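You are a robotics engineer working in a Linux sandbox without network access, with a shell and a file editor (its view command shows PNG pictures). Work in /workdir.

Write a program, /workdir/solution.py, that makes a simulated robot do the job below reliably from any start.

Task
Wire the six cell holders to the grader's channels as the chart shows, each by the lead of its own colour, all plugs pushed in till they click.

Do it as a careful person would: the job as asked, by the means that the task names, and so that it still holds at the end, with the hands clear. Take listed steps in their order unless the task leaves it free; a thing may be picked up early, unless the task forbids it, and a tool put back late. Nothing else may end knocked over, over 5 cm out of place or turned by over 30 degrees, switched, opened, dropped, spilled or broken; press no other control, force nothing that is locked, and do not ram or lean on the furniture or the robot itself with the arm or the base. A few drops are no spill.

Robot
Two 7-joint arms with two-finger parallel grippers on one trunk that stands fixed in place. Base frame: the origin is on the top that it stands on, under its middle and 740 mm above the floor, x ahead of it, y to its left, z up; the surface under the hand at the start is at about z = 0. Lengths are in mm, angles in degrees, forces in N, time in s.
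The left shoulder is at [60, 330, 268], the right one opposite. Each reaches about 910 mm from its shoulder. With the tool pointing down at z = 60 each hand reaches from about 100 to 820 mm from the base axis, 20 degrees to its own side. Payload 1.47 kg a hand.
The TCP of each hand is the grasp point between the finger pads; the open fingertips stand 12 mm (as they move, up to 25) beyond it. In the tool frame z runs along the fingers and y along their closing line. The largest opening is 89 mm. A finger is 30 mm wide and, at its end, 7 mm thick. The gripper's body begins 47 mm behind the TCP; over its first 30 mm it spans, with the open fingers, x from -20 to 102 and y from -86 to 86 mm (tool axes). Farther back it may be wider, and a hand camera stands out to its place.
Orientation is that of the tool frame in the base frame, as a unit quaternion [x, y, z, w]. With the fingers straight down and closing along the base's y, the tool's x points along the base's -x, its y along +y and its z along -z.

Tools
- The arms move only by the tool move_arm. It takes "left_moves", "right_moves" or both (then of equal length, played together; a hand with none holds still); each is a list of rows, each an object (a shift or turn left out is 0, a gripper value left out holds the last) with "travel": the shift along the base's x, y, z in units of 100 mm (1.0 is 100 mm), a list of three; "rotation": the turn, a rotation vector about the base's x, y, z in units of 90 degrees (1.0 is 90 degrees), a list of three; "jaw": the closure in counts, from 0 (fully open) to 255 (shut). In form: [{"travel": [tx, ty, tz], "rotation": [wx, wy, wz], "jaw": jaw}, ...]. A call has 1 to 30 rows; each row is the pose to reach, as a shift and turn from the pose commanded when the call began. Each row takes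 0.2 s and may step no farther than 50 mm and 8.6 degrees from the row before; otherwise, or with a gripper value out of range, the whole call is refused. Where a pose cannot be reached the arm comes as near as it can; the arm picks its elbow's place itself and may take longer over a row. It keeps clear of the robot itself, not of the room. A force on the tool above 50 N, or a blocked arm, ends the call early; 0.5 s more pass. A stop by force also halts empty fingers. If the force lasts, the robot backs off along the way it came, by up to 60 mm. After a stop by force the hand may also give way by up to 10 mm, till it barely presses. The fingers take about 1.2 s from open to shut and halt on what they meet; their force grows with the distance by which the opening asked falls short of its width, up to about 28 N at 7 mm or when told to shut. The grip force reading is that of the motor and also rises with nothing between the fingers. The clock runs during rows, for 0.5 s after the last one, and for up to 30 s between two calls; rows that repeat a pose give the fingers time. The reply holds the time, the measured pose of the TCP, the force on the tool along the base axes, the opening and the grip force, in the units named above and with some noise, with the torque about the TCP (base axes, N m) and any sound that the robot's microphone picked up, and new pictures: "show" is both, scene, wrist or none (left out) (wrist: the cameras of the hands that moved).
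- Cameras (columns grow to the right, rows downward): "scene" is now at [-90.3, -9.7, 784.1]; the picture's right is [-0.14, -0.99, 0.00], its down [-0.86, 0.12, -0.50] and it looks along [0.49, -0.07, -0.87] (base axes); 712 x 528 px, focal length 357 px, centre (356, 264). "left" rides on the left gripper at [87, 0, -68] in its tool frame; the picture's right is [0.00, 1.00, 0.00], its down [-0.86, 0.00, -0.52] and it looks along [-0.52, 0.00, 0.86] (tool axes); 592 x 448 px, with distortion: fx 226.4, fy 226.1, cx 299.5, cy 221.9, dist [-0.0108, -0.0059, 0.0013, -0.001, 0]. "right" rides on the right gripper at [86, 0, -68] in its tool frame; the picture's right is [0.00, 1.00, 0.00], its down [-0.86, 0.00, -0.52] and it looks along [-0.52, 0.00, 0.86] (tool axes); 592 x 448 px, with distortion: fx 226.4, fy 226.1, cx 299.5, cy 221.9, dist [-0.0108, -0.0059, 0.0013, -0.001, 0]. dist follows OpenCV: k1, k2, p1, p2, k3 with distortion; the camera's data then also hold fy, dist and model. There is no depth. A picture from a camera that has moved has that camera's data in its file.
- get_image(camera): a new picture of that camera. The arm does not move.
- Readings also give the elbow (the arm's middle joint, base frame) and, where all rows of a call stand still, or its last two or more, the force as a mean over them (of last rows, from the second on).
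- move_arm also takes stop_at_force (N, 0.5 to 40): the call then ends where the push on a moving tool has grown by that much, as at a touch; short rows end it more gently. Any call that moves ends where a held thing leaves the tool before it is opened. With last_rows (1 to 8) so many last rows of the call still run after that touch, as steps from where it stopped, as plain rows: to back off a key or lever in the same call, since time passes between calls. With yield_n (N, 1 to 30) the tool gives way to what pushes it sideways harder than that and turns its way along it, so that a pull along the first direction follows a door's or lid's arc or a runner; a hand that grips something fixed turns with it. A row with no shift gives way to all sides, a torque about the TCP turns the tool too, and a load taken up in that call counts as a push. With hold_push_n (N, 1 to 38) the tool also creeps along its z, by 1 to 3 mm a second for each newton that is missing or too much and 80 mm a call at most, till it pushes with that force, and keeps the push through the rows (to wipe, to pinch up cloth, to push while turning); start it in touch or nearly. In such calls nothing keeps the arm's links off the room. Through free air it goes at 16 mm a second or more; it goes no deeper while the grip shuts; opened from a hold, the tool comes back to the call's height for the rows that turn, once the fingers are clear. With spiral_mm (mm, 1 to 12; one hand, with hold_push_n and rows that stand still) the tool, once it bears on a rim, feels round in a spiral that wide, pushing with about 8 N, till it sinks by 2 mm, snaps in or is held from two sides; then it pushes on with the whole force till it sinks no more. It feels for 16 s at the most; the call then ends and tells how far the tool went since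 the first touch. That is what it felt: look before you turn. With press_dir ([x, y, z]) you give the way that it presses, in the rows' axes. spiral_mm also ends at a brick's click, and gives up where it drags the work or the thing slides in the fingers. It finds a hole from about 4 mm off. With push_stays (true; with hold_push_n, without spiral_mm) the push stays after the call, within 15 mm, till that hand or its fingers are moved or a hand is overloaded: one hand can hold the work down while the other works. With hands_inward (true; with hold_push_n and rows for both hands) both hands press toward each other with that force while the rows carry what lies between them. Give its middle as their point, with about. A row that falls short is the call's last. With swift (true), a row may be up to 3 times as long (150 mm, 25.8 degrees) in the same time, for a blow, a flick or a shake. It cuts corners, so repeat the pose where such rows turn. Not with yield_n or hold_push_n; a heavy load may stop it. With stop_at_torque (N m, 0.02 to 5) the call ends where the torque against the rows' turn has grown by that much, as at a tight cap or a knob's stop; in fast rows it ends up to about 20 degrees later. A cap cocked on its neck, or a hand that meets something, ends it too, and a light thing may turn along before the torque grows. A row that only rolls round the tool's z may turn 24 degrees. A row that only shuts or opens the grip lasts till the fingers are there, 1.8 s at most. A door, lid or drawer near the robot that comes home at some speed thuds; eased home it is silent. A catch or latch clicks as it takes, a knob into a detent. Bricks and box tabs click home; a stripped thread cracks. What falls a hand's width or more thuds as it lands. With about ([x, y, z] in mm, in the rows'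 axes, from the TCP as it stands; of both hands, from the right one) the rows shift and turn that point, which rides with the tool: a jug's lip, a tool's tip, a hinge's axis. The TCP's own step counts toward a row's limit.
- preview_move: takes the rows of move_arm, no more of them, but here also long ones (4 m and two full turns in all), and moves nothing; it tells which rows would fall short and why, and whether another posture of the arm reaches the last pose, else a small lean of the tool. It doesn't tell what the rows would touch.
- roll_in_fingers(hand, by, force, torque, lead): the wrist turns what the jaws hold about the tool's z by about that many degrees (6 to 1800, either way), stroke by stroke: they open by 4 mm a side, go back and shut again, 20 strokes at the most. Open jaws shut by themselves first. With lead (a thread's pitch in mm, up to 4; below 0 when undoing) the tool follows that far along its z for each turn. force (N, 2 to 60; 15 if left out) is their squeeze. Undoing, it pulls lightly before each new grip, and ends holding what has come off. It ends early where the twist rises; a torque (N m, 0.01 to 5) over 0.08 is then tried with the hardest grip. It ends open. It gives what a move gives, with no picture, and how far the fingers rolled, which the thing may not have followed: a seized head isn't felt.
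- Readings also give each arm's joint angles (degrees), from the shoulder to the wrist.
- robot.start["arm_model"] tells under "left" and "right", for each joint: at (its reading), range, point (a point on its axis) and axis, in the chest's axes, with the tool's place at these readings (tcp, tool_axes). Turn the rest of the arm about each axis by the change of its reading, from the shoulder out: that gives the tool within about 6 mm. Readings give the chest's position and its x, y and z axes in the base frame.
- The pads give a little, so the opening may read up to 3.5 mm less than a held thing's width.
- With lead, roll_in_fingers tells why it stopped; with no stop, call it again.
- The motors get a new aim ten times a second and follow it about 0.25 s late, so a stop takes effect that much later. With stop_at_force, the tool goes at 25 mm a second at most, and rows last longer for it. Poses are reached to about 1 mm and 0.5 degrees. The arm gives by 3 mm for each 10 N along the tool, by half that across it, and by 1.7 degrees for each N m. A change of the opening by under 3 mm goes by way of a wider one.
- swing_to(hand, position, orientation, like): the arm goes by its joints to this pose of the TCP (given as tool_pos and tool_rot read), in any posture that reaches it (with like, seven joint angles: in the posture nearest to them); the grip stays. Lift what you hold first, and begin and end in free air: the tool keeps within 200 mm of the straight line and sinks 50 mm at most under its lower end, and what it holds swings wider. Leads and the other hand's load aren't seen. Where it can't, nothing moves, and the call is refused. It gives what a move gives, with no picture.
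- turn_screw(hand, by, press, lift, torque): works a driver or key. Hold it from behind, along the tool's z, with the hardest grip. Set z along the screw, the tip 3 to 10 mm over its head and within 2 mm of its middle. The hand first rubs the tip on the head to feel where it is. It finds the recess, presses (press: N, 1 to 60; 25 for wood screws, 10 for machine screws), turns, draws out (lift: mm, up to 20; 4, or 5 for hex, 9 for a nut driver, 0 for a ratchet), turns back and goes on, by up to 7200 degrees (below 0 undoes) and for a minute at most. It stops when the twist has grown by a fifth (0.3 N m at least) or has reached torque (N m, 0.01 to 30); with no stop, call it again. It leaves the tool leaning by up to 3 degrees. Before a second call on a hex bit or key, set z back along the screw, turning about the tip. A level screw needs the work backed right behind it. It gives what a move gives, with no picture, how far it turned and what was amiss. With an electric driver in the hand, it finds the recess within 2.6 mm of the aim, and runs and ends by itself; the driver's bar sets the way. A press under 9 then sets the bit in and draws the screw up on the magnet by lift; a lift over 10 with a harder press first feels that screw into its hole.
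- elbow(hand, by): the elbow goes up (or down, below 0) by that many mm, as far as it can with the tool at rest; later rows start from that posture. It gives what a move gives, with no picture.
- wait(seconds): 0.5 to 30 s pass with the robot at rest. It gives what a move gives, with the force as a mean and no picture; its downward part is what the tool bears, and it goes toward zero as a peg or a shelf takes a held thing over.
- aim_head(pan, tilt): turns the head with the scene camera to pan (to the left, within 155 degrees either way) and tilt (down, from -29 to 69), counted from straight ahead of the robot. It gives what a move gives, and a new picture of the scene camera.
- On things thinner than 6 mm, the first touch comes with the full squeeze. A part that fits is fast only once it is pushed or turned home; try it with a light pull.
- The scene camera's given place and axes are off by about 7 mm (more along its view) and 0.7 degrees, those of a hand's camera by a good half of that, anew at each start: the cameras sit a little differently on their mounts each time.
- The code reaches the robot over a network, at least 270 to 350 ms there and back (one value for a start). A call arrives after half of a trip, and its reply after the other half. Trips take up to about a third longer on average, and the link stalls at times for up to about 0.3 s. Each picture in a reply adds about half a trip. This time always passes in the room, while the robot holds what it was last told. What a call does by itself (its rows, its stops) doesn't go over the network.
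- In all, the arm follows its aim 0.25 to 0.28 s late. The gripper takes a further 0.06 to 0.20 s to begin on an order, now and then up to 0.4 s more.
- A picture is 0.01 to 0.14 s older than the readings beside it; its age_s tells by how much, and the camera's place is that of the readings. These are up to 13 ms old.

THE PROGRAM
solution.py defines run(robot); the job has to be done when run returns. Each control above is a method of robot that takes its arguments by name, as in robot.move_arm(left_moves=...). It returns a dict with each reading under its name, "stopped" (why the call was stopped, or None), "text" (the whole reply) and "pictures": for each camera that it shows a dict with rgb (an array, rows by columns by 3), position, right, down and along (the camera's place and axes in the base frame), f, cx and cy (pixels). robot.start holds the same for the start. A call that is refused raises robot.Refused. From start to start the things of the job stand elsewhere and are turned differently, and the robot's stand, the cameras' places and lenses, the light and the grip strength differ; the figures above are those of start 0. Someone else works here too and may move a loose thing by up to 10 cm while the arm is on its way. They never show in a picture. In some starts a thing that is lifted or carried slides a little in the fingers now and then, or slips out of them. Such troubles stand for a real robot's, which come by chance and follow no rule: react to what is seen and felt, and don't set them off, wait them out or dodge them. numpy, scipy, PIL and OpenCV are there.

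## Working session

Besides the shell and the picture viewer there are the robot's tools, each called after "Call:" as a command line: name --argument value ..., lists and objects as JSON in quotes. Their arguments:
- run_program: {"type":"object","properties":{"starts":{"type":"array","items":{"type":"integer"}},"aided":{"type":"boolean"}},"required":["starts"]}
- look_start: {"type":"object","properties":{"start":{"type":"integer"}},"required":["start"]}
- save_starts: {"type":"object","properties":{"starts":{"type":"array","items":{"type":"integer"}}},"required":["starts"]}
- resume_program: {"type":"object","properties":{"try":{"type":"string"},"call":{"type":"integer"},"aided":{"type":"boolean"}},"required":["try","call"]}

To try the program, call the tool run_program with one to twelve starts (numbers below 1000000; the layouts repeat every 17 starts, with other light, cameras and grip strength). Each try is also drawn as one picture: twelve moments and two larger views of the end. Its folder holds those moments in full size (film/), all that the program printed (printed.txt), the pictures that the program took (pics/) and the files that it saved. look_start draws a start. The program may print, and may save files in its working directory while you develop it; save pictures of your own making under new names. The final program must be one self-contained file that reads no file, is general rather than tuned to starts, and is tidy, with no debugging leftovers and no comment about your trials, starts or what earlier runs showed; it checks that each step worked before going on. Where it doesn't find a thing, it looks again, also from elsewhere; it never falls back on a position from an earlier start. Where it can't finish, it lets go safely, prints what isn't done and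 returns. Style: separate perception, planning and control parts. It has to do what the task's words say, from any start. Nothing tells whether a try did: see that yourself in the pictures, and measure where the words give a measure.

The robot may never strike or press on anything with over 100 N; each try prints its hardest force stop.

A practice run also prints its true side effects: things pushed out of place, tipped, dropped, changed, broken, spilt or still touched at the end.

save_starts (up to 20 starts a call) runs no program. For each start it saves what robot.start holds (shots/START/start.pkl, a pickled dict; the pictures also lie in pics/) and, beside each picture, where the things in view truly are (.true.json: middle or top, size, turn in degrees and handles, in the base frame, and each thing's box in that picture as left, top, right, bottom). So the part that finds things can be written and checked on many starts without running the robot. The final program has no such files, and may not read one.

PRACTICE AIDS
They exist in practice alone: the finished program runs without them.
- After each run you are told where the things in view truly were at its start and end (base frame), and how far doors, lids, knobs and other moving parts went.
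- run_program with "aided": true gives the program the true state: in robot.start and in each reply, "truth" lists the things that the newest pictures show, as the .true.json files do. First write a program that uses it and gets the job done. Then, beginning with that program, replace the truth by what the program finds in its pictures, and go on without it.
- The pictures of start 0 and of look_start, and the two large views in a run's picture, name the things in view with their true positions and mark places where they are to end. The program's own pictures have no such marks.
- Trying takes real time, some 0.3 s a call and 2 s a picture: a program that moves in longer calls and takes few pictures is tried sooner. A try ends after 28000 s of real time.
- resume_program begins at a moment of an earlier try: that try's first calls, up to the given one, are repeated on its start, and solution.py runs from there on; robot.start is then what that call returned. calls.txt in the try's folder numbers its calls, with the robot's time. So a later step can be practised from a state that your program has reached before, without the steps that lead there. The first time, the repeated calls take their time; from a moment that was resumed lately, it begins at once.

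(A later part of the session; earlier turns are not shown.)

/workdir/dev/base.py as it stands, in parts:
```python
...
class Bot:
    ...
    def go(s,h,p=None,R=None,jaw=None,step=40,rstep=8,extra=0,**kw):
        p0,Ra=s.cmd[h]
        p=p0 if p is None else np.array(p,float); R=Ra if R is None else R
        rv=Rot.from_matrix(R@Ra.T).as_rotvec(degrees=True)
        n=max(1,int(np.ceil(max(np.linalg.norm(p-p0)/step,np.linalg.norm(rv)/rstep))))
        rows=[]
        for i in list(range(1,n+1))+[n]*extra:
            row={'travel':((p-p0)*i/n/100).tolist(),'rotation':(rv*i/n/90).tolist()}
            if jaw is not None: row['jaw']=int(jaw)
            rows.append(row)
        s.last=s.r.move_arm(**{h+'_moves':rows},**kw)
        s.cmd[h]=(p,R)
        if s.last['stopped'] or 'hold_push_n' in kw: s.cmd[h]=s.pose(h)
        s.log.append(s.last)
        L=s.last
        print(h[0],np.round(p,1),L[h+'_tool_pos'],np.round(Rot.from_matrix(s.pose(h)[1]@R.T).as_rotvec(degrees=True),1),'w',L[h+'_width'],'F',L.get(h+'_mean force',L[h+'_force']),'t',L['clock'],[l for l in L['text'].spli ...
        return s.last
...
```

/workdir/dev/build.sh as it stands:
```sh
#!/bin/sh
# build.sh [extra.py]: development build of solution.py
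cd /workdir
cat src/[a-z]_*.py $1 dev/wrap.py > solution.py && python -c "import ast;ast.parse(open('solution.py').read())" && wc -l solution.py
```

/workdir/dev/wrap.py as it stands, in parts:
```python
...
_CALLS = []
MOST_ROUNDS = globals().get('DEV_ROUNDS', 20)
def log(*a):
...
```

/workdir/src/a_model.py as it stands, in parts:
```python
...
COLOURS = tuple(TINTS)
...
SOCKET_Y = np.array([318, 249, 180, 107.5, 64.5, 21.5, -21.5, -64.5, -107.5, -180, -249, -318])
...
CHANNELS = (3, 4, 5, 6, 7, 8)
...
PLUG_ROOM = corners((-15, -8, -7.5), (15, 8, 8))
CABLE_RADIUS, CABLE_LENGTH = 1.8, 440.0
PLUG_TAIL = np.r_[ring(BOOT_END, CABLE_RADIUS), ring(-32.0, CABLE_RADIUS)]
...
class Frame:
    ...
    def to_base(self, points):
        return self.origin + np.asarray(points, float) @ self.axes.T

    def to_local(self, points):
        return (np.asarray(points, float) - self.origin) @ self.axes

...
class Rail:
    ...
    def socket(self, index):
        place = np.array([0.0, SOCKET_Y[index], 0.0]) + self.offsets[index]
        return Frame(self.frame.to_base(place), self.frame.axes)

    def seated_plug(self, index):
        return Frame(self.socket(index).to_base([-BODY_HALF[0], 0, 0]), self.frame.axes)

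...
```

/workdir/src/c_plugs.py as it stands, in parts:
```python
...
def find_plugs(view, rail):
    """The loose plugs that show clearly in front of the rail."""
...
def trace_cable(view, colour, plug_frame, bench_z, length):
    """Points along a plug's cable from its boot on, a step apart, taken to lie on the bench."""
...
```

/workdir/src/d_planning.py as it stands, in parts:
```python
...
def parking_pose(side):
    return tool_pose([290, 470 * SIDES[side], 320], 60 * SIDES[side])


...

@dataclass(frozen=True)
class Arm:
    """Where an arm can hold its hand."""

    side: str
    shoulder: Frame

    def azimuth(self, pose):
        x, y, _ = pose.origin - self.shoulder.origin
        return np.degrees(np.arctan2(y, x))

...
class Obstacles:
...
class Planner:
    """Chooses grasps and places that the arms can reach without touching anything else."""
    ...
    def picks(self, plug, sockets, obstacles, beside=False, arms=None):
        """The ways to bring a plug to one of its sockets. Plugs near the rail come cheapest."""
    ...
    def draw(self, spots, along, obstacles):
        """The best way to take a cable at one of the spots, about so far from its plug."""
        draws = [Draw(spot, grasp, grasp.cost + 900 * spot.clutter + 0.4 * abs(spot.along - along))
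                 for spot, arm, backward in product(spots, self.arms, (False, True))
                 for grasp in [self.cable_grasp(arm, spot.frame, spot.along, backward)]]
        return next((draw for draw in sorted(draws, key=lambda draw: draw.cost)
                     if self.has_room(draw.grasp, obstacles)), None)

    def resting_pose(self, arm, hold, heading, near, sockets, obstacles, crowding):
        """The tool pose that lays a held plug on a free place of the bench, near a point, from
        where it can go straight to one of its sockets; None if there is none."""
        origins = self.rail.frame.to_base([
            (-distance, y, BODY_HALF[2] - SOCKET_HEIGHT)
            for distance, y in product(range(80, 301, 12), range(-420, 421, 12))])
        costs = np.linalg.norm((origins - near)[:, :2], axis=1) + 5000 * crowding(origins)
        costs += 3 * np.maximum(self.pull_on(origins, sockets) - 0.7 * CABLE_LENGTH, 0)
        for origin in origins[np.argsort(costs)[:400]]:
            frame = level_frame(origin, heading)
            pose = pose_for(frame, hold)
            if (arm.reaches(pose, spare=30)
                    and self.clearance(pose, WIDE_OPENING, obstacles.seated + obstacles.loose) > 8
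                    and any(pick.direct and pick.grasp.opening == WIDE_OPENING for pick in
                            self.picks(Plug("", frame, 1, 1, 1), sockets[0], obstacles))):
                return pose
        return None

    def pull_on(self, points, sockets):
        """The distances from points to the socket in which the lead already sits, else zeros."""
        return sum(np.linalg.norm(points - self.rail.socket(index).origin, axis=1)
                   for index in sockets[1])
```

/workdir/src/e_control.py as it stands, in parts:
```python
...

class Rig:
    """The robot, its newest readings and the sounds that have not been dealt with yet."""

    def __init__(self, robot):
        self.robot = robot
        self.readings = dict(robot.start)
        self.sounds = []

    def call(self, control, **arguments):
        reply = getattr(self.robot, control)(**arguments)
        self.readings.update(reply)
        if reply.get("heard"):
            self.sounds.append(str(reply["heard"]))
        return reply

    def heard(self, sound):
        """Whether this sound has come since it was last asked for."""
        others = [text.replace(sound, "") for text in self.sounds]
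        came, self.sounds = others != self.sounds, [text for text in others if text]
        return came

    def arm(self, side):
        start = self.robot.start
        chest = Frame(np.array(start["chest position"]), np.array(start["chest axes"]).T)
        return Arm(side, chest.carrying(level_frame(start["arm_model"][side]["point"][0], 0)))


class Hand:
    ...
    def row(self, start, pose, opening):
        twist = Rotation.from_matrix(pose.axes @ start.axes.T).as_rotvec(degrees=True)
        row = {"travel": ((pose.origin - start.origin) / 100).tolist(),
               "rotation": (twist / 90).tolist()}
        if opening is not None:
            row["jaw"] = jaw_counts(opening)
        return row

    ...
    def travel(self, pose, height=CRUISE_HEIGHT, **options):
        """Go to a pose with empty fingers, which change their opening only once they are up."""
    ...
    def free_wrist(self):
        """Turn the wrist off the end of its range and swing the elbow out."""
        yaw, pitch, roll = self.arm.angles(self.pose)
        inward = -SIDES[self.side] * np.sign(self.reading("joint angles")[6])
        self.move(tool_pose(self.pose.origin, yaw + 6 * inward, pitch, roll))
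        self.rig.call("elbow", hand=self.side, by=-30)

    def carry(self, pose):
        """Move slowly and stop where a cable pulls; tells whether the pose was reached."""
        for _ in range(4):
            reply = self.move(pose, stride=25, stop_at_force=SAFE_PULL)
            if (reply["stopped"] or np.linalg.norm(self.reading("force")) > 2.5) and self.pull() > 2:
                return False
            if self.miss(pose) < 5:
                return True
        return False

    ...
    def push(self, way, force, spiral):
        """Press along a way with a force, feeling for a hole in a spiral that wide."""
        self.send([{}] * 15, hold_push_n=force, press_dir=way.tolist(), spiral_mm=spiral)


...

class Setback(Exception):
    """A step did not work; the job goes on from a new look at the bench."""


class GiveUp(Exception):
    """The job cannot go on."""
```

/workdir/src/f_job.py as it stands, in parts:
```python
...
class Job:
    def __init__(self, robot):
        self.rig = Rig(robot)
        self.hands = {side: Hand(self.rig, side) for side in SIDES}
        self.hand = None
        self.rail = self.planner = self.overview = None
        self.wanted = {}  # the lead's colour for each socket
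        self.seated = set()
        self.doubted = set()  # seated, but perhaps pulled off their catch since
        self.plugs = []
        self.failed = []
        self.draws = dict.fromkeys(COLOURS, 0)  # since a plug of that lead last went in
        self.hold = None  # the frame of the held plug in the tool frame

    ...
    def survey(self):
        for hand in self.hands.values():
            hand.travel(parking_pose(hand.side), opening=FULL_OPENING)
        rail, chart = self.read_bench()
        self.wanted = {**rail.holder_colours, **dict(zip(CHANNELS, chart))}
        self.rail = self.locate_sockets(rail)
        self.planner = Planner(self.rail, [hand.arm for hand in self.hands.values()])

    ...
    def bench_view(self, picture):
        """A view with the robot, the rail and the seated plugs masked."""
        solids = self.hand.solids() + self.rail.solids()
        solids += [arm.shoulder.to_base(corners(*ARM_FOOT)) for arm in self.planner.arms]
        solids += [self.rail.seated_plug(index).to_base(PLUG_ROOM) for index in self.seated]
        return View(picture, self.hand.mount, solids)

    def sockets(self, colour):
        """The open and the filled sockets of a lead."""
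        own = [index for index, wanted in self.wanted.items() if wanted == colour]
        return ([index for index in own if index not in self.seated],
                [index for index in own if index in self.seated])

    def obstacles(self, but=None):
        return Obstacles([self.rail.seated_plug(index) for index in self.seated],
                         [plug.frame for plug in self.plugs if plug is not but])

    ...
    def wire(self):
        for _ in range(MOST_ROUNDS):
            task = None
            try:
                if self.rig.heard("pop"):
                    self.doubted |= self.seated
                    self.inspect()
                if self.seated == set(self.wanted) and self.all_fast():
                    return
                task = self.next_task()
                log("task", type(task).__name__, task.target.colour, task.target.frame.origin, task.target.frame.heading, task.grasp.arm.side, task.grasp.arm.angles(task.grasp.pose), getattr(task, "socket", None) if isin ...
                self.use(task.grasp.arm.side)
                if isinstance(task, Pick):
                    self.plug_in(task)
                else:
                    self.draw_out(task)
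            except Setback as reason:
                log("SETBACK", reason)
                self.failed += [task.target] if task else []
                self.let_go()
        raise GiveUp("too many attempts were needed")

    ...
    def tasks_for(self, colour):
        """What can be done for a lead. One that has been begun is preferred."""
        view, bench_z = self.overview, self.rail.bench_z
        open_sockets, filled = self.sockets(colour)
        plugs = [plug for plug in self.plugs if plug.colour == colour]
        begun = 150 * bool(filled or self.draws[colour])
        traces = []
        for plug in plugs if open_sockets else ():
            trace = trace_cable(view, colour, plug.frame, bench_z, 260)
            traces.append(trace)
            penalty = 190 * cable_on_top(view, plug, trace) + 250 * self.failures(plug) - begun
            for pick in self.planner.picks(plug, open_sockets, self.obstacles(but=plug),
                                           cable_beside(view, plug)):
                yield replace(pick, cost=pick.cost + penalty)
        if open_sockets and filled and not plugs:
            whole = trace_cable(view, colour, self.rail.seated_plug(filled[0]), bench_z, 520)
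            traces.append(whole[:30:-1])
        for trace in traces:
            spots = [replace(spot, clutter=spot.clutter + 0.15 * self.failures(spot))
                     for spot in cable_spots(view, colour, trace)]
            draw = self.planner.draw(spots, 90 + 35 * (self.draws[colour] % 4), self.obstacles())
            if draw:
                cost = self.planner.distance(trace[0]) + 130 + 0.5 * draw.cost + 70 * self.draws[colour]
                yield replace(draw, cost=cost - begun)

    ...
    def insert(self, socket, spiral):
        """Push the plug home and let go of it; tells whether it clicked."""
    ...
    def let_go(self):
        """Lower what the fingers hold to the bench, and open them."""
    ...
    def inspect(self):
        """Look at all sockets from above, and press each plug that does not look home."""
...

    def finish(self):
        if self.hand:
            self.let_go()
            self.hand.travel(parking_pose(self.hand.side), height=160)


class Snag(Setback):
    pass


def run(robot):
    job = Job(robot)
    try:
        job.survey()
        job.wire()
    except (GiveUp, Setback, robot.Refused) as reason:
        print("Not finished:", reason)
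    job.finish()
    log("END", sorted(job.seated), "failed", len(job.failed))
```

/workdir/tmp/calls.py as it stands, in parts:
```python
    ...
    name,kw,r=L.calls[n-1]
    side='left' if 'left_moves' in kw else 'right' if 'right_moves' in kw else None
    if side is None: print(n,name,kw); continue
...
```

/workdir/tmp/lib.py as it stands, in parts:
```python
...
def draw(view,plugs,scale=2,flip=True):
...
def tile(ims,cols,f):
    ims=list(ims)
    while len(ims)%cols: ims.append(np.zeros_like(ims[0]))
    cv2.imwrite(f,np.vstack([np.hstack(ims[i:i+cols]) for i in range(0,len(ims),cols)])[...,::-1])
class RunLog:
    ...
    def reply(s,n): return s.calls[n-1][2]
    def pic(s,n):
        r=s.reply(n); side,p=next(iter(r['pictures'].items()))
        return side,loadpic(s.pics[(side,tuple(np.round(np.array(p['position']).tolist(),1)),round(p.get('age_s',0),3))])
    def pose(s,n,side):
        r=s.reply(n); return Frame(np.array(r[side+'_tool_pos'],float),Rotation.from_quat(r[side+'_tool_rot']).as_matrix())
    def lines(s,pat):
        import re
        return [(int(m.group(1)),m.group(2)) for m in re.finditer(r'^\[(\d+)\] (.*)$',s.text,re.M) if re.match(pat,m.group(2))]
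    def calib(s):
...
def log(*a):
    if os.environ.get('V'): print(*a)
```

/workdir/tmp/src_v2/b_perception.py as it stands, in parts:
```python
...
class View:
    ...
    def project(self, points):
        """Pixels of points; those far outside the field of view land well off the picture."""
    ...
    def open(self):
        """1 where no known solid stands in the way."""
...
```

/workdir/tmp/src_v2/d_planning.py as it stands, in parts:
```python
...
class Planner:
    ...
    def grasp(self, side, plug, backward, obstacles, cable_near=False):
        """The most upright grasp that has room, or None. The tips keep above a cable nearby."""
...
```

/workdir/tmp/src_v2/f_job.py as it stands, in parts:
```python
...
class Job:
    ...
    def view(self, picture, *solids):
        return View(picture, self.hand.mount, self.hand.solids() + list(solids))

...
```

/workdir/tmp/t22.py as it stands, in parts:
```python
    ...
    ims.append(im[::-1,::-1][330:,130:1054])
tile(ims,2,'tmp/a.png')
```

```bash
cd /workdir && cat > tmp/t30.py <<'E'
import sys; sys.path.insert(0,'tmp')
from lib import *
import lib
class Fake:
    Refused=RuntimeError
    def __init__(s,start): s.start=start
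def mkjob(L,n):
    L.calib()
    job=Job(Fake(L.start)); job.rail=L.rail
    chart=['white','red','yellow','blue','green','purple']
    job.wanted={**L.rail.holder_colours,**dict(zip(CHANNELS,chart))}
    job.planner=Planner(job.rail,[h.arm for h in job.hands.values()])
    for s,m in L.mounts.items(): job.hands[s].mount=m
    job.rig.readings.update(L.reply(n))
    side,p=L.pic(n); job.hand=job.hands[side]
    return job,p
if __name__=='__main__':
  ims=[]
  for a in sys.argv[1:]:
    r,n=a.split(':'); n=int(n); L=RunLog('runs/'+r); job,p=mkjob(L,n)
    tr=L.reply(n).get('truth',[])
    seated=set()
    import re
    for k,l in L.lines('task'):
        pass
    for k,l in L.lines('pushed'):
        if k<n and 'snap' in l:
            t=[x for kk,x in L.lines('task|pick') if kk<k][-1]
            print(t) if os.environ.get('T') else None
    # seated from the picture's truth
    for t in tr:
        if 'plug' in t.get('name',''):
            loc=job.rail.frame.to_local(t['centre'])
            if abs(loc[2])<4 and loc[0]>-20: seated.add(int(np.abs(SOCKET_Y-loc[1]).argmin()))
    job.seated=seated
    t0=time.process_time()
    job.overview=job.bench_view(p); job.plugs=find_plugs(job.overview,job.rail)
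    t1=time.process_time()
    tasks=[t for c in COLOURS for t in job.tasks_for(c)]
    t2=time.process_time()
    print(a,'seated',sorted(seated),'times %.1f %.1f'%(t1-t0,t2-t1))
    im=draw(job.overview,job.plugs,flip=False)
    best={}
    for t in sorted(tasks,key=lambda t:t.cost):
        key=(type(t).__name__,t.target.colour,tuple(t.target.frame.origin.round()))
        if key in best: continue
        best[key]=t
        print('  ',key[0],key[1],t.target.frame.origin,round(t.target.frame.heading),t.grasp.arm.side,round(t.cost),(t.socket,t.direct) if isinstance(t,Pick) else (t.target.along,round(t.target.clutter,2)))
        if isinstance(t,Draw):
            px=(job.overview.project(t.target.frame.to_base([[0,-14,0],[0,14,0]]))*2).astype(int)
            cv2.line(im,tuple(px[0]),tuple(px[1]),(255,0,255),2)
    d=[t for t in tasks if isinstance(t,Draw)]
    if d:
        t=min(d,key=lambda t:t.cost); job.hand=job.hands[t.grasp.arm.side]
        t3=time.process_time()
        others=Obstacles(job.obstacles().seated,[q.frame for q in job.plugs if q.colour!=t.target.colour])
        goal=job.resting_pose(t.target.colour,t.grasp.hold,t.target.frame.heading,t.target.frame.origin,others,t.target.along+20)
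        print('   rest',goal and (goal.origin,goal.to_base(t.grasp.hold.origin)),'%.1f s'%(time.process_time()-t3))
        if goal:
            px=(job.overview.project([np.r_[goal.origin[:2],0],goal.to_base(t.grasp.hold.origin)])*2).astype(int)
            cv2.arrowedLine(im,tuple(px[0]),tuple(px[1]),(255,128,0),2)
    ims.append(im[::-1,::-1].copy())
  tile(ims,2,'tmp/a.png')
E
python tmp/t30.py 011_start0:144 011_start0:177 011_start1:129 011_start2:115
```

```text
011_start0:144 seated [0, 1, 3, 4, 5, 7, 9] times 1.1 0.6
   Draw green [283.4 116.1   2.6] 158 left 212 (236.0, np.float64(0.0))
   Pick green [267.9  17.5   7.3] -30 right 255 (10, np.True_)
   Draw purple [ 314.3 -112.7    2.6] 68 left 262 (84.0, np.float64(0.0))
   Pick purple [311.1 -31.4   7.3] 108 right 344 (11, np.True_)
   Draw blue [239.3  94.6   2.6] -114 right 363 (76.0, np.float64(0.0))
   Draw blue [223.3 161.3   2.6] -115 right 408 (132.0, np.float64(0.0))
   Pick blue [208.8  24.1   7.3] -114 right 442 (2, np.True_)
   Pick blue [172.5  38.6   7.3] -114 right 463 (2, np.True_)
   rest (array([ 345.9, -207.8,   25.4]), array([ 149.4, -127.1,    7.3])) 0.3 s
011_start0:177 seated [0, 1, 3, 4, 5, 7, 9] times 1.1 0.6
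   Draw green [283.5 116.1   2.6] 159 left 212 (236.0, np.float64(0.0))
   Pick green [267.8  18.    7.3] -30 right 255 (10, np.True_)
   Draw purple [ 262.  -115.5    2.6] 47 left 270 (92.0, np.float64(0.0))
   Pick purple [324.1 -48.7   7.3] 51 right 331 (11, np.True_)
   Draw blue [239.5  94.7   2.6] -117 right 364 (76.0, np.float64(0.0))
   Draw blue [223.6 161.3   2.6] -114 right 408 (132.0, np.float64(0.0))
   Pick blue [209.4  23.9   7.3] -111 right 441 (2, np.True_)
   Pick blue [172.7  38.6   7.3] -114 right 463 (2, np.True_)
   rest (array([ 347.7, -227.2,   25.4]), array([ 149.4, -151.1,    7.3])) 0.4 s
011_start1:129 seated [0, 1, 3, 4, 5, 7, 9, 10] times 0.8 0.6
   Pick blue [216.1 -96.2   6.9] -114 right 229 (2, np.True_)
   Pick blue [181.1 -77.2   6.9] -111 right 264 (2, np.True_)
   Draw purple [ 298.4 -176.9    2.2] 107 right 323 (140.0, np.float64(0.0))
   Draw blue [259.3  -5.3   2.2] -126 left 353 (100.0, np.float64(0.0))
   Draw purple [ 217.6 -322.     2.2] 116 left 371 (92.0, np.float64(0.0))
   Draw blue [213.4  10.1   2.2] -111 right 387 (92.0, np.float64(0.0))
   Pick purple [256.1 -46.    6.9] 117 right 399 (11, np.True_)
   Pick purple [ 221.8 -230.3    6.9] 81 left 474 (8, np.True_)
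   rest (array([ 257.8, -453. ,   25. ]), array([ 220.6, -332.6,    6.9])) 0.2 s
011_start2:115 seated [0, 2, 3, 4, 5, 9] times 0.7 0.9
   Pick white [295.1 -79.8   7. ] 105 left 39 (1, np.True_)
   Pick blue [213.9  16.1   7. ] -123 right 121 (6, np.True_)
   Draw white [ 317.2 -193.6    2.3] 123 right 133 (116.0, np.float64(0.0))
   Pick green [279.5  84.    7. ] -81 right 190 (7, np.True_)
   Draw blue [297.6 148.1   2.3] -129 left 233 (156.0, np.float64(0.04))
   Pick purple [ 215.2 -166.5    7. ] 120 right 249 (11, np.True_)
   Draw green [310.6 233.9   2.3] -79 left 268 (148.0, np.float64(0.0))
   Draw green [269.5 177.2   2.3] -82 left 306 (92.0, np.float64(0.0))
   Draw purple [ 290.7 -232.3    2.3] 114 right 322 (92.0, np.float64(0.0))
   Pick green [324.   85.5   7. ] -90 right 326 (7, np.True_)
   Draw purple [ 258.9 -249.5    2.3] 123 right 357 (92.0, np.float64(0.0))
   Pick purple [ 249.6 -147.9    7. ] 114 right 405 (11, np.True_)
   rest (array([ 384.9, -297.4,   25.1]), array([ 328. , -209.8,    7. ])) 0.2 s
```

View /workdir/tmp/a.png

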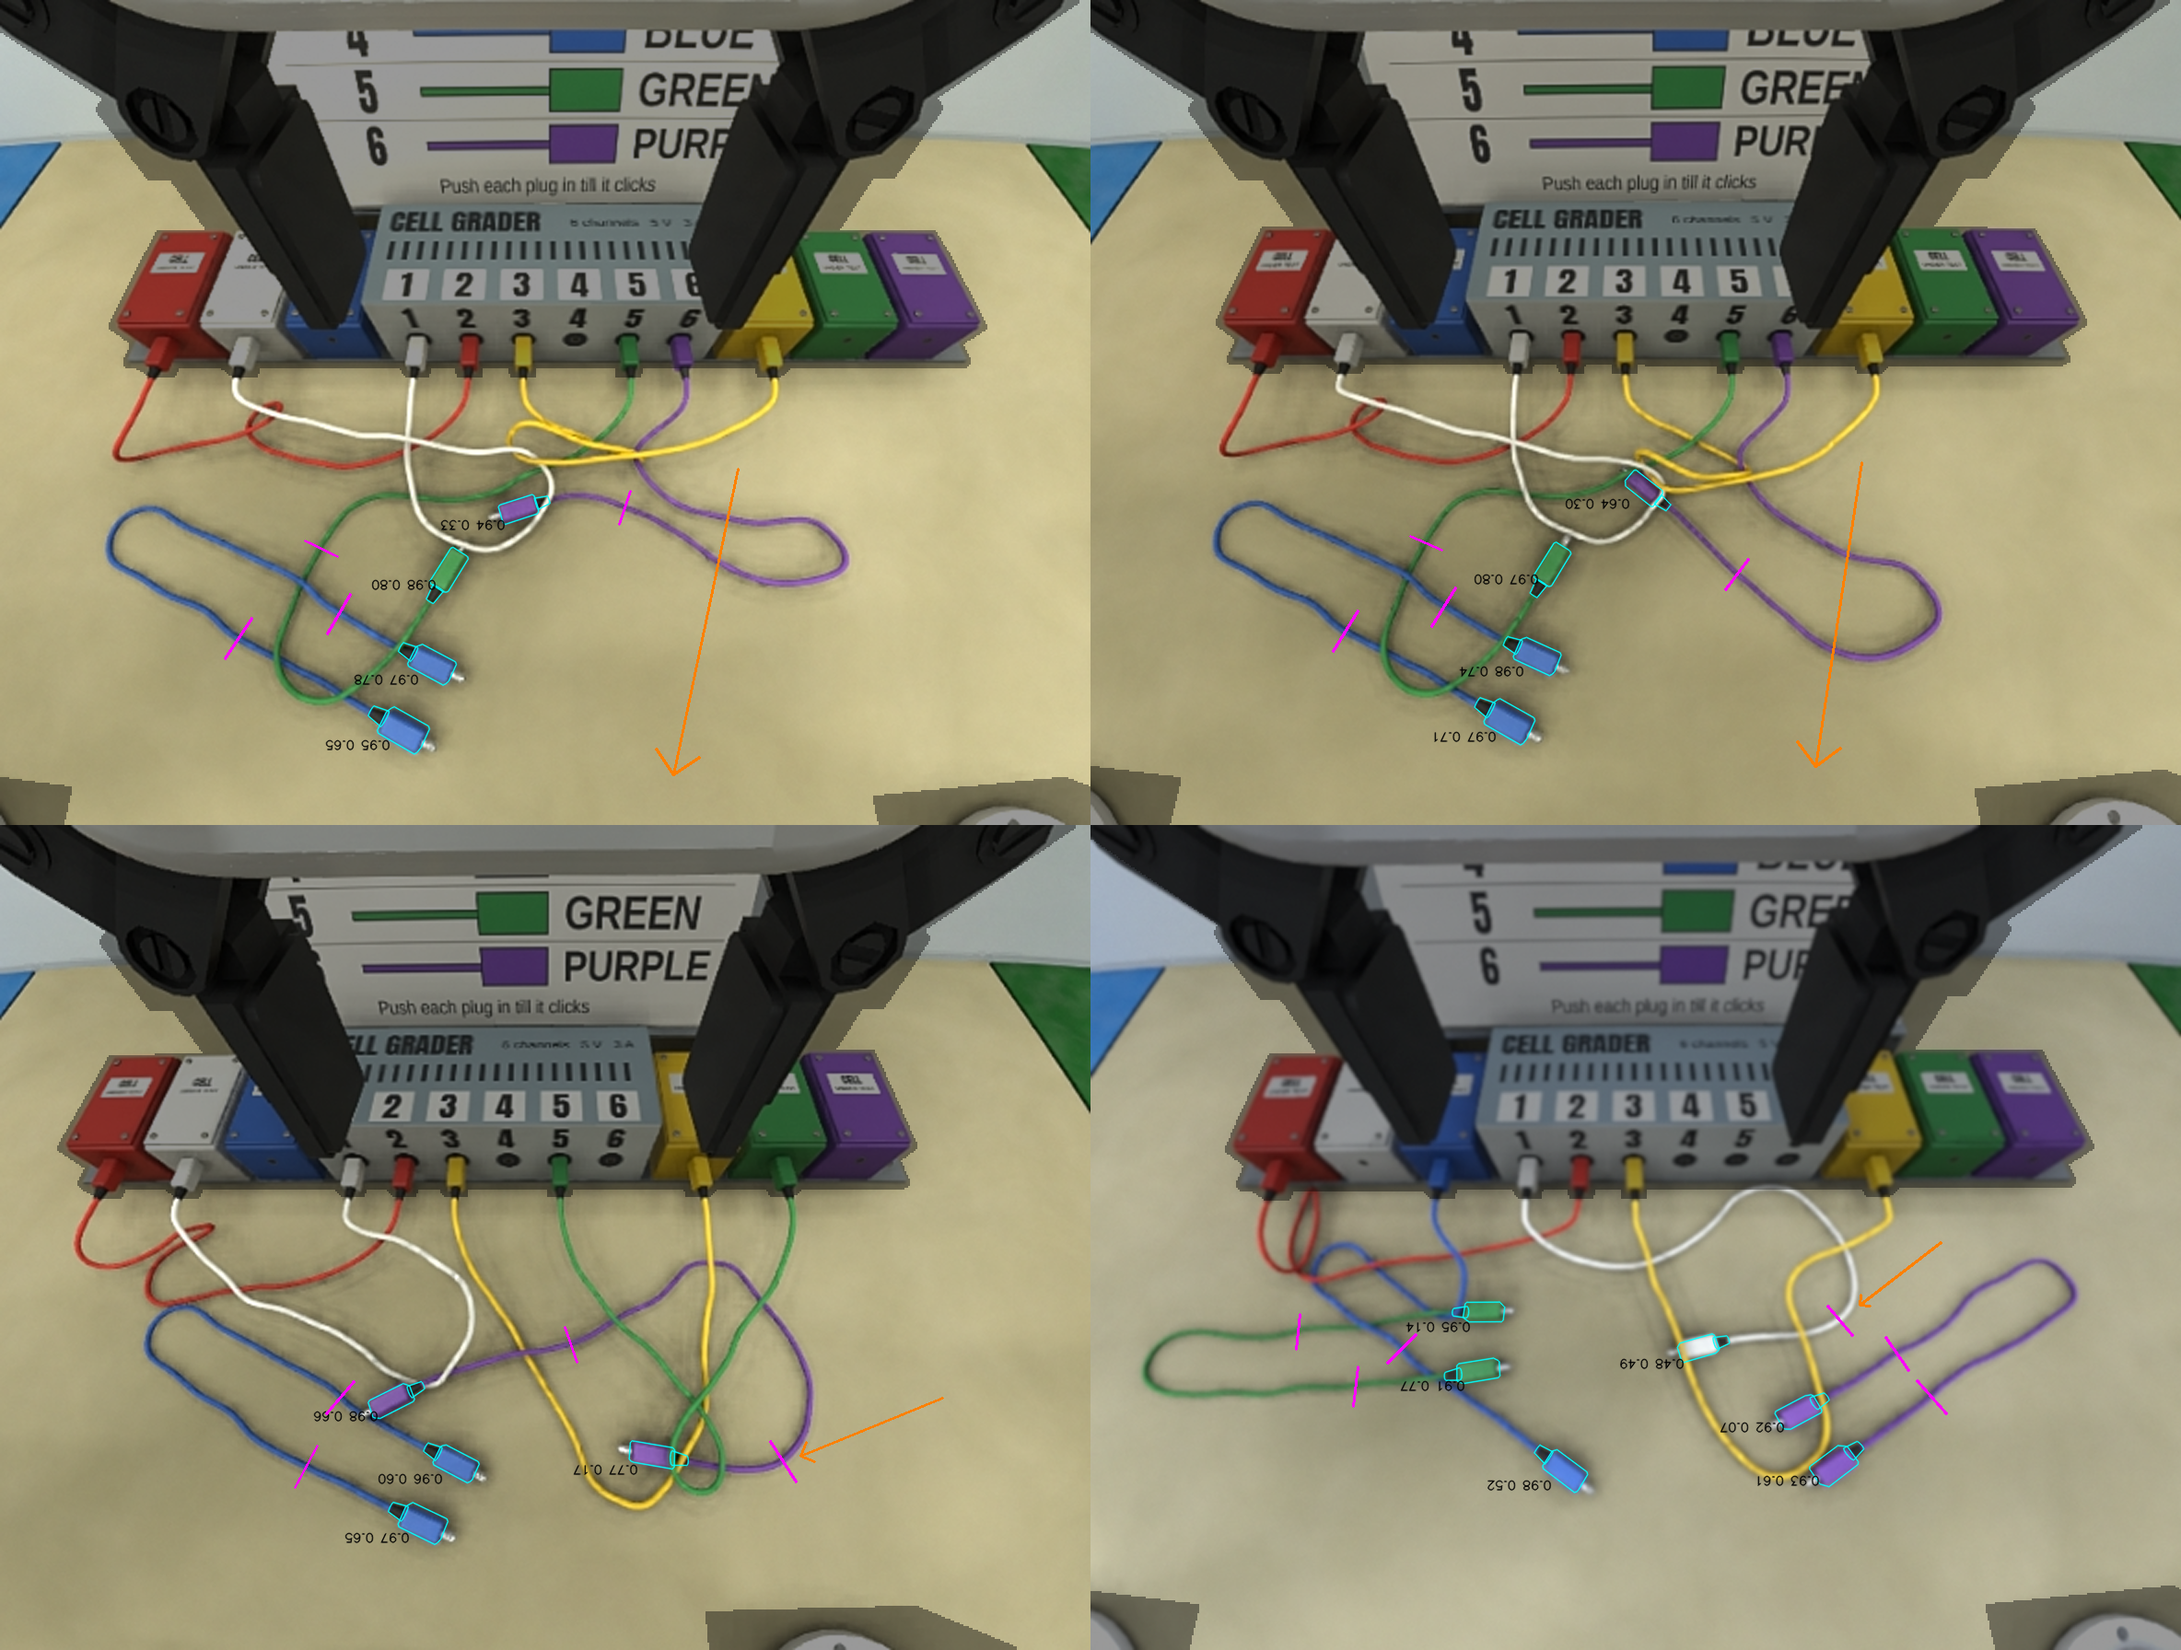

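```bash
cd /workdir && python - <<'E'
import re
def sub(f,a,b,n=1):
    s=open(f).read(); assert s.count(a)>=1,(f,a); open(f,'w').write(s.replace(a,b)) if n==0 else open(f,'w').write(s.replace(a,b,n))
f='src/d_planning.py'
sub(f,"900 * spot.clutter + 0.4 * abs(spot.along - along)","900 * spot.clutter + 0.8 * abs(spot.along - along)")
sub(f,'''@dataclass
class Obstacles:''','''@dataclass
class Sockets:
    """The sockets of one lead."""

    open: list
    filled: list


@dataclass
class Obstacles:''')
sub(f,'''        costs += 3 * np.maximum(self.pull_on(origins, sockets) - 0.7 * CABLE_LENGTH, 0)
''','''        for index in sockets.filled:
            span = np.linalg.norm(origins - self.rail.socket(index).origin, axis=1)
            costs += 3 * np.maximum(span - 0.7 * CABLE_LENGTH, 0)
''')
sub(f,"sockets[0], obstacles","sockets.open, obstacles")
s=open(f).read(); s=s[:s.index("\n    def pull_on")]; open(f,'w').write(s)
f='src/e_control.py'
s=open(f).read()
i=s.index("\n\nclass Setback"); s=s[:i]
s=s.replace('''

class Rig:''','''

class Setback(Exception):
    """A step did not work; the job goes on from a new look at the bench."""


class Snag(Setback):
    """A cable holds back what the hand carries."""


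class GiveUp(Exception):
    """The job cannot go on."""


class Rig:''')
open(f,'w').write(s)
f='src/f_job.py'
sub(f,'''        """The open and the filled sockets of a lead."""
        own = [index for index, wanted in self.wanted.items() if wanted == colour]
        return ([index for index in own if index not in self.seated],
                [index for index in own if index in self.seated])
''','''        own = {index for index, wanted in self.wanted.items() if wanted == colour}
        return Sockets(open=sorted(own - self.seated), filled=sorted(own & self.seated))
''')
sub(f,"        open_sockets, filled = self.sockets(colour)\n","        sockets = self.sockets(colour)\n        if not sockets.open:\n            return\n")
sub(f,"bool(filled or","bool(sockets.filled or")
sub(f,"for plug in plugs if open_sockets else ():","for plug in plugs:")
sub(f,"self.planner.picks(plug, open_sockets,","self.planner.picks(plug, sockets.open,")
sub(f,"if open_sockets and filled and not plugs:","if sockets.filled and not plugs:")
sub(f,"seated_plug(filled[0])","seated_plug(sockets.filled[0])")
sub(f,'''        self.inspect()
        raise Setback("no lead that can be taken is to be seen")
''','''        self.vain_searches += 1
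        if self.vain_searches > 3:
            raise GiveUp("no lead that can be taken is to be seen")
        self.inspect()
        raise Setback("a plug is missing")
''')
sub(f,"        self.failed = []\n","        self.failed = []  # plugs and pieces of cable that could not be taken\n        self.vain_searches = 0\n")
s=open(f).read()
s=s[:s.index("    def finish(self):")]+'''    def finish(self):
        if self.hand:
            self.let_go()
            self.hand.travel(parking_pose(self.hand.side), height=160)

    def left_to_do(self):
        names = [f"the {colour} plug of "
                 + (f"channel {CHANNELS.index(index) + 1}" if index in CHANNELS else "its holder")
                 for index, colour in sorted(self.wanted.items())
                 if index not in self.seated - self.doubted]
        return ", ".join(names) or ("the last check" if self.wanted else "all of the wiring")


def run(robot):
    job = Job(robot)
    try:
        job.survey()
        job.wire()
        print("All six leads are plugged in as the chart shows.")
    except (GiveUp, Setback, robot.Refused) as reason:
        print(f"Not done: {job.left_to_do()} ({reason}).")
    try:
        job.finish()
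    except (Setback, robot.Refused) as reason:
        print(f"The arm is not parked ({reason}).")
    log("END", sorted(job.seated), "failed", len(job.failed))
'''
open(f,'w').write(s)
E
sed -i "s/'DEV_ROUNDS', 20/'DEV_ROUNDS', 26/" dev/wrap.py
cat > tmp/dry.py <<'E'
# kinematic dry run with stubbed perception: catches coding errors only
import sys; sys.path.insert(0,'tmp')
import lib
from lib import *
import random
L=RunLog('runs/011_start0'); L.calib()
PIC=L.pic(144)[1]
class Refused(Exception): pass
class Fake:
    Refused=Refused
    def __init__(s,seed):
        s.start=L.start; s.st={k:v for k,v in L.start.items()}; s.rng=random.Random(seed); s.n=0; s.cable=False
    def rep(s,side=None,show='none',**k):
        r=dict(s.st); r.update(stopped=None,heard=None,pictures={side:PIC} if show!='none' else {}); r.update(k); s.n+=1; return r
    def elbow(s,hand,by): return s.rep()
    def aim_head(s,pan,tilt): return s.rep('scene','scene')
    def move_arm(s,show='none',**k):
        side='left' if 'left_moves' in k else 'right'; rows=k[side+'_moves']; assert 1<=len(rows)<=30
        json.dumps(k)
        pt,pr=np.zeros(3),Rotation.identity()
        for r in rows:
            t=np.array(r.get('travel',[0,0,0]))*100; R=Rotation.from_rotvec(np.array(r.get('rotation',[0,0,0]))*90,degrees=True)
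            if np.linalg.norm(t-pt)>50 or np.degrees((R*pr.inv()).magnitude())>8.6: raise AssertionError('step %s %s'%(t-pt,np.degrees((R*pr.inv()).magnitude())))
            pt,pr=t,R
            if 'jaw' in r:
                w=89*(1-r['jaw']/255)
                s.st[side+'_width']=w if w>1 else (3.0 if s.cable else 13.0)
        p=np.array(s.st[side+'_tool_pos'])+pt; extra={}
        if 'hold_push_n' in k:
            p=p+14*np.array(k['press_dir']); extra['heard']='a snap' if s.rng.random()<.8 else None
        s.st[side+'_tool_pos']=p.tolist(); s.st[side+'_tool_rot']=(pr*Rotation.from_quat(s.st[side+'_tool_rot'])).as_quat().tolist()
        s.st[side+'_mean force']=[0,0,3 if s.rng.random()<.5 else 0]
        if k.get('stop_at_force')==3.5 and s.rng.random()<.06: extra['stopped']='force'
        if s.rng.random()<.003: extra['heard']='a pop'
        return s.rep(side,show,**extra)
v=L.view(144)[1]; plugs=find_plugs(v,L.rail)
first=[n for n,l in L.lines('plugs')][0]
lib.find_rail=lambda v:L.rail; lib.read_chart=lambda v,r:['white','red','yellow','blue','green','purple']
lib.snap_rail=lambda v,r:r; lib.calibrate=lambda s,r:(r,L.mounts,{'left':20,'right':20})
allp=find_plugs(L.view(first)[1],L.rail)
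lib.find_plugs=lambda v,r:[replace(p) for p in allp]
lib.find_plug_again=lambda v,p:p; lib.find_held_plug=lambda v,e:(0.,2.)
lib.find_cable_again=lambda v,s:s.frame
lib.socket_gap=lambda v,r,i,c:(0.5 if random.random()<.9 else 3.) if i in JOB[0].seated else None
JOB=[None]
oi=Job.__init__
def init(s,r): oi(s,r); JOB[0]=s
Job.__init__=init
od=Job.draw_out
def dr(s,t):
    s.rig.robot.cable=True
    try: od(s,t); print('drew')
    finally: s.rig.robot.cable=False
Job.draw_out=dr
lib.cable_on_top=lambda v,p,t:random.random()<.4
for seed in range(int(sys.argv[1])):
    r=Fake(seed); random.seed(seed); lib.run(r); print(r.n,'calls')
JOB[0].hand.free_wrist()
E
time python tmp/dry.py 2
```

```text
drew
drew
drew
drew
drew
drew
drew
All six leads are plugged in as the chart shows.
611 calls
drew
drew
drew
drew
drew
All six leads are plugged in as the chart shows.
449 calls
real	0m41.121s
user	0m40.605s
sys	0m0.535s
```

```bash
cd /workdir && cat > tmp/t31.py <<'E'
import sys; sys.path.insert(0,'tmp')
from lib import *
for r in range(4):
    L=RunLog('runs/011_start%d'%r); L.calib(); n=L.lines('plugs')[0][0]; v=L.view(n)[1]
    ps=find_plugs(v,L.rail)
    out=[]
    for p in ps:
        t=trace_cable(v,p.colour,p.frame,L.rail.bench_z,700)
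        o=[q for q in ps if q.colour==p.colour and q is not p]
        if o:
            d=np.linalg.norm((t-o[0].frame.to_base([-24,0,0]))[:,:2],axis=1)
            out.append((p.colour,int(d.argmin()*4),int(d.min())))
    print(out)
E
python tmp/t31.py; dev/build.sh
```

```text
[('purple', 508, 0), ('green', 508, 1), ('green', 508, 2), ('purple', 508, 1), ('red', 508, 2), ('blue', 516, 2), ('blue', 516, 0), ('red', 508, 1), ('white', 516, 3), ('white', 516, 2), ('yellow', 504, 3), ('yellow', 504, 1)]
[('green', 504, 1), ('white', 524, 2), ('blue', 516, 1), ('red', 508, 1), ('purple', 504, 2), ('blue', 516, 1), ('green', 504, 3), ('purple', 504, 3), ('red', 508, 1), ('white', 524, 1), ('yellow', 504, 3), ('yellow', 500, 3)]
[('green', 504, 1), ('blue', 516, 0), ('purple', 504, 2), ('blue', 516, 1), ('purple', 504, 2), ('white', 0, 39), ('green', 504, 0), ('white', 0, 40), ('red', 508, 3), ('yellow', 504, 1), ('red', 504, 3), ('yellow', 0, 36)]
[('blue', 0, 39), ('blue', 0, 40), ('white', 520, 1), ('green', 504, 0), ('green', 504, 3), ('white', 520, 2), ('purple', 508, 0), ('purple', 508, 1), ('red', 508, 2), ('red', 508, 3), ('yellow', 504, 1), ('yellow', 504, 1)]
1645 solution.py
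```

```bash
cd /workdir && sed -i 's/CABLE_RADIUS, CABLE_LENGTH = 1.8, 440.0/CABLE_RADIUS, CABLE_LENGTH = 1.8, 510.0/' src/a_model.py && sed -i 's/bench_z, 520)/bench_z, CABLE_LENGTH)/' src/f_job.py && dev/build.sh
```

```text
1645 solution.py
```

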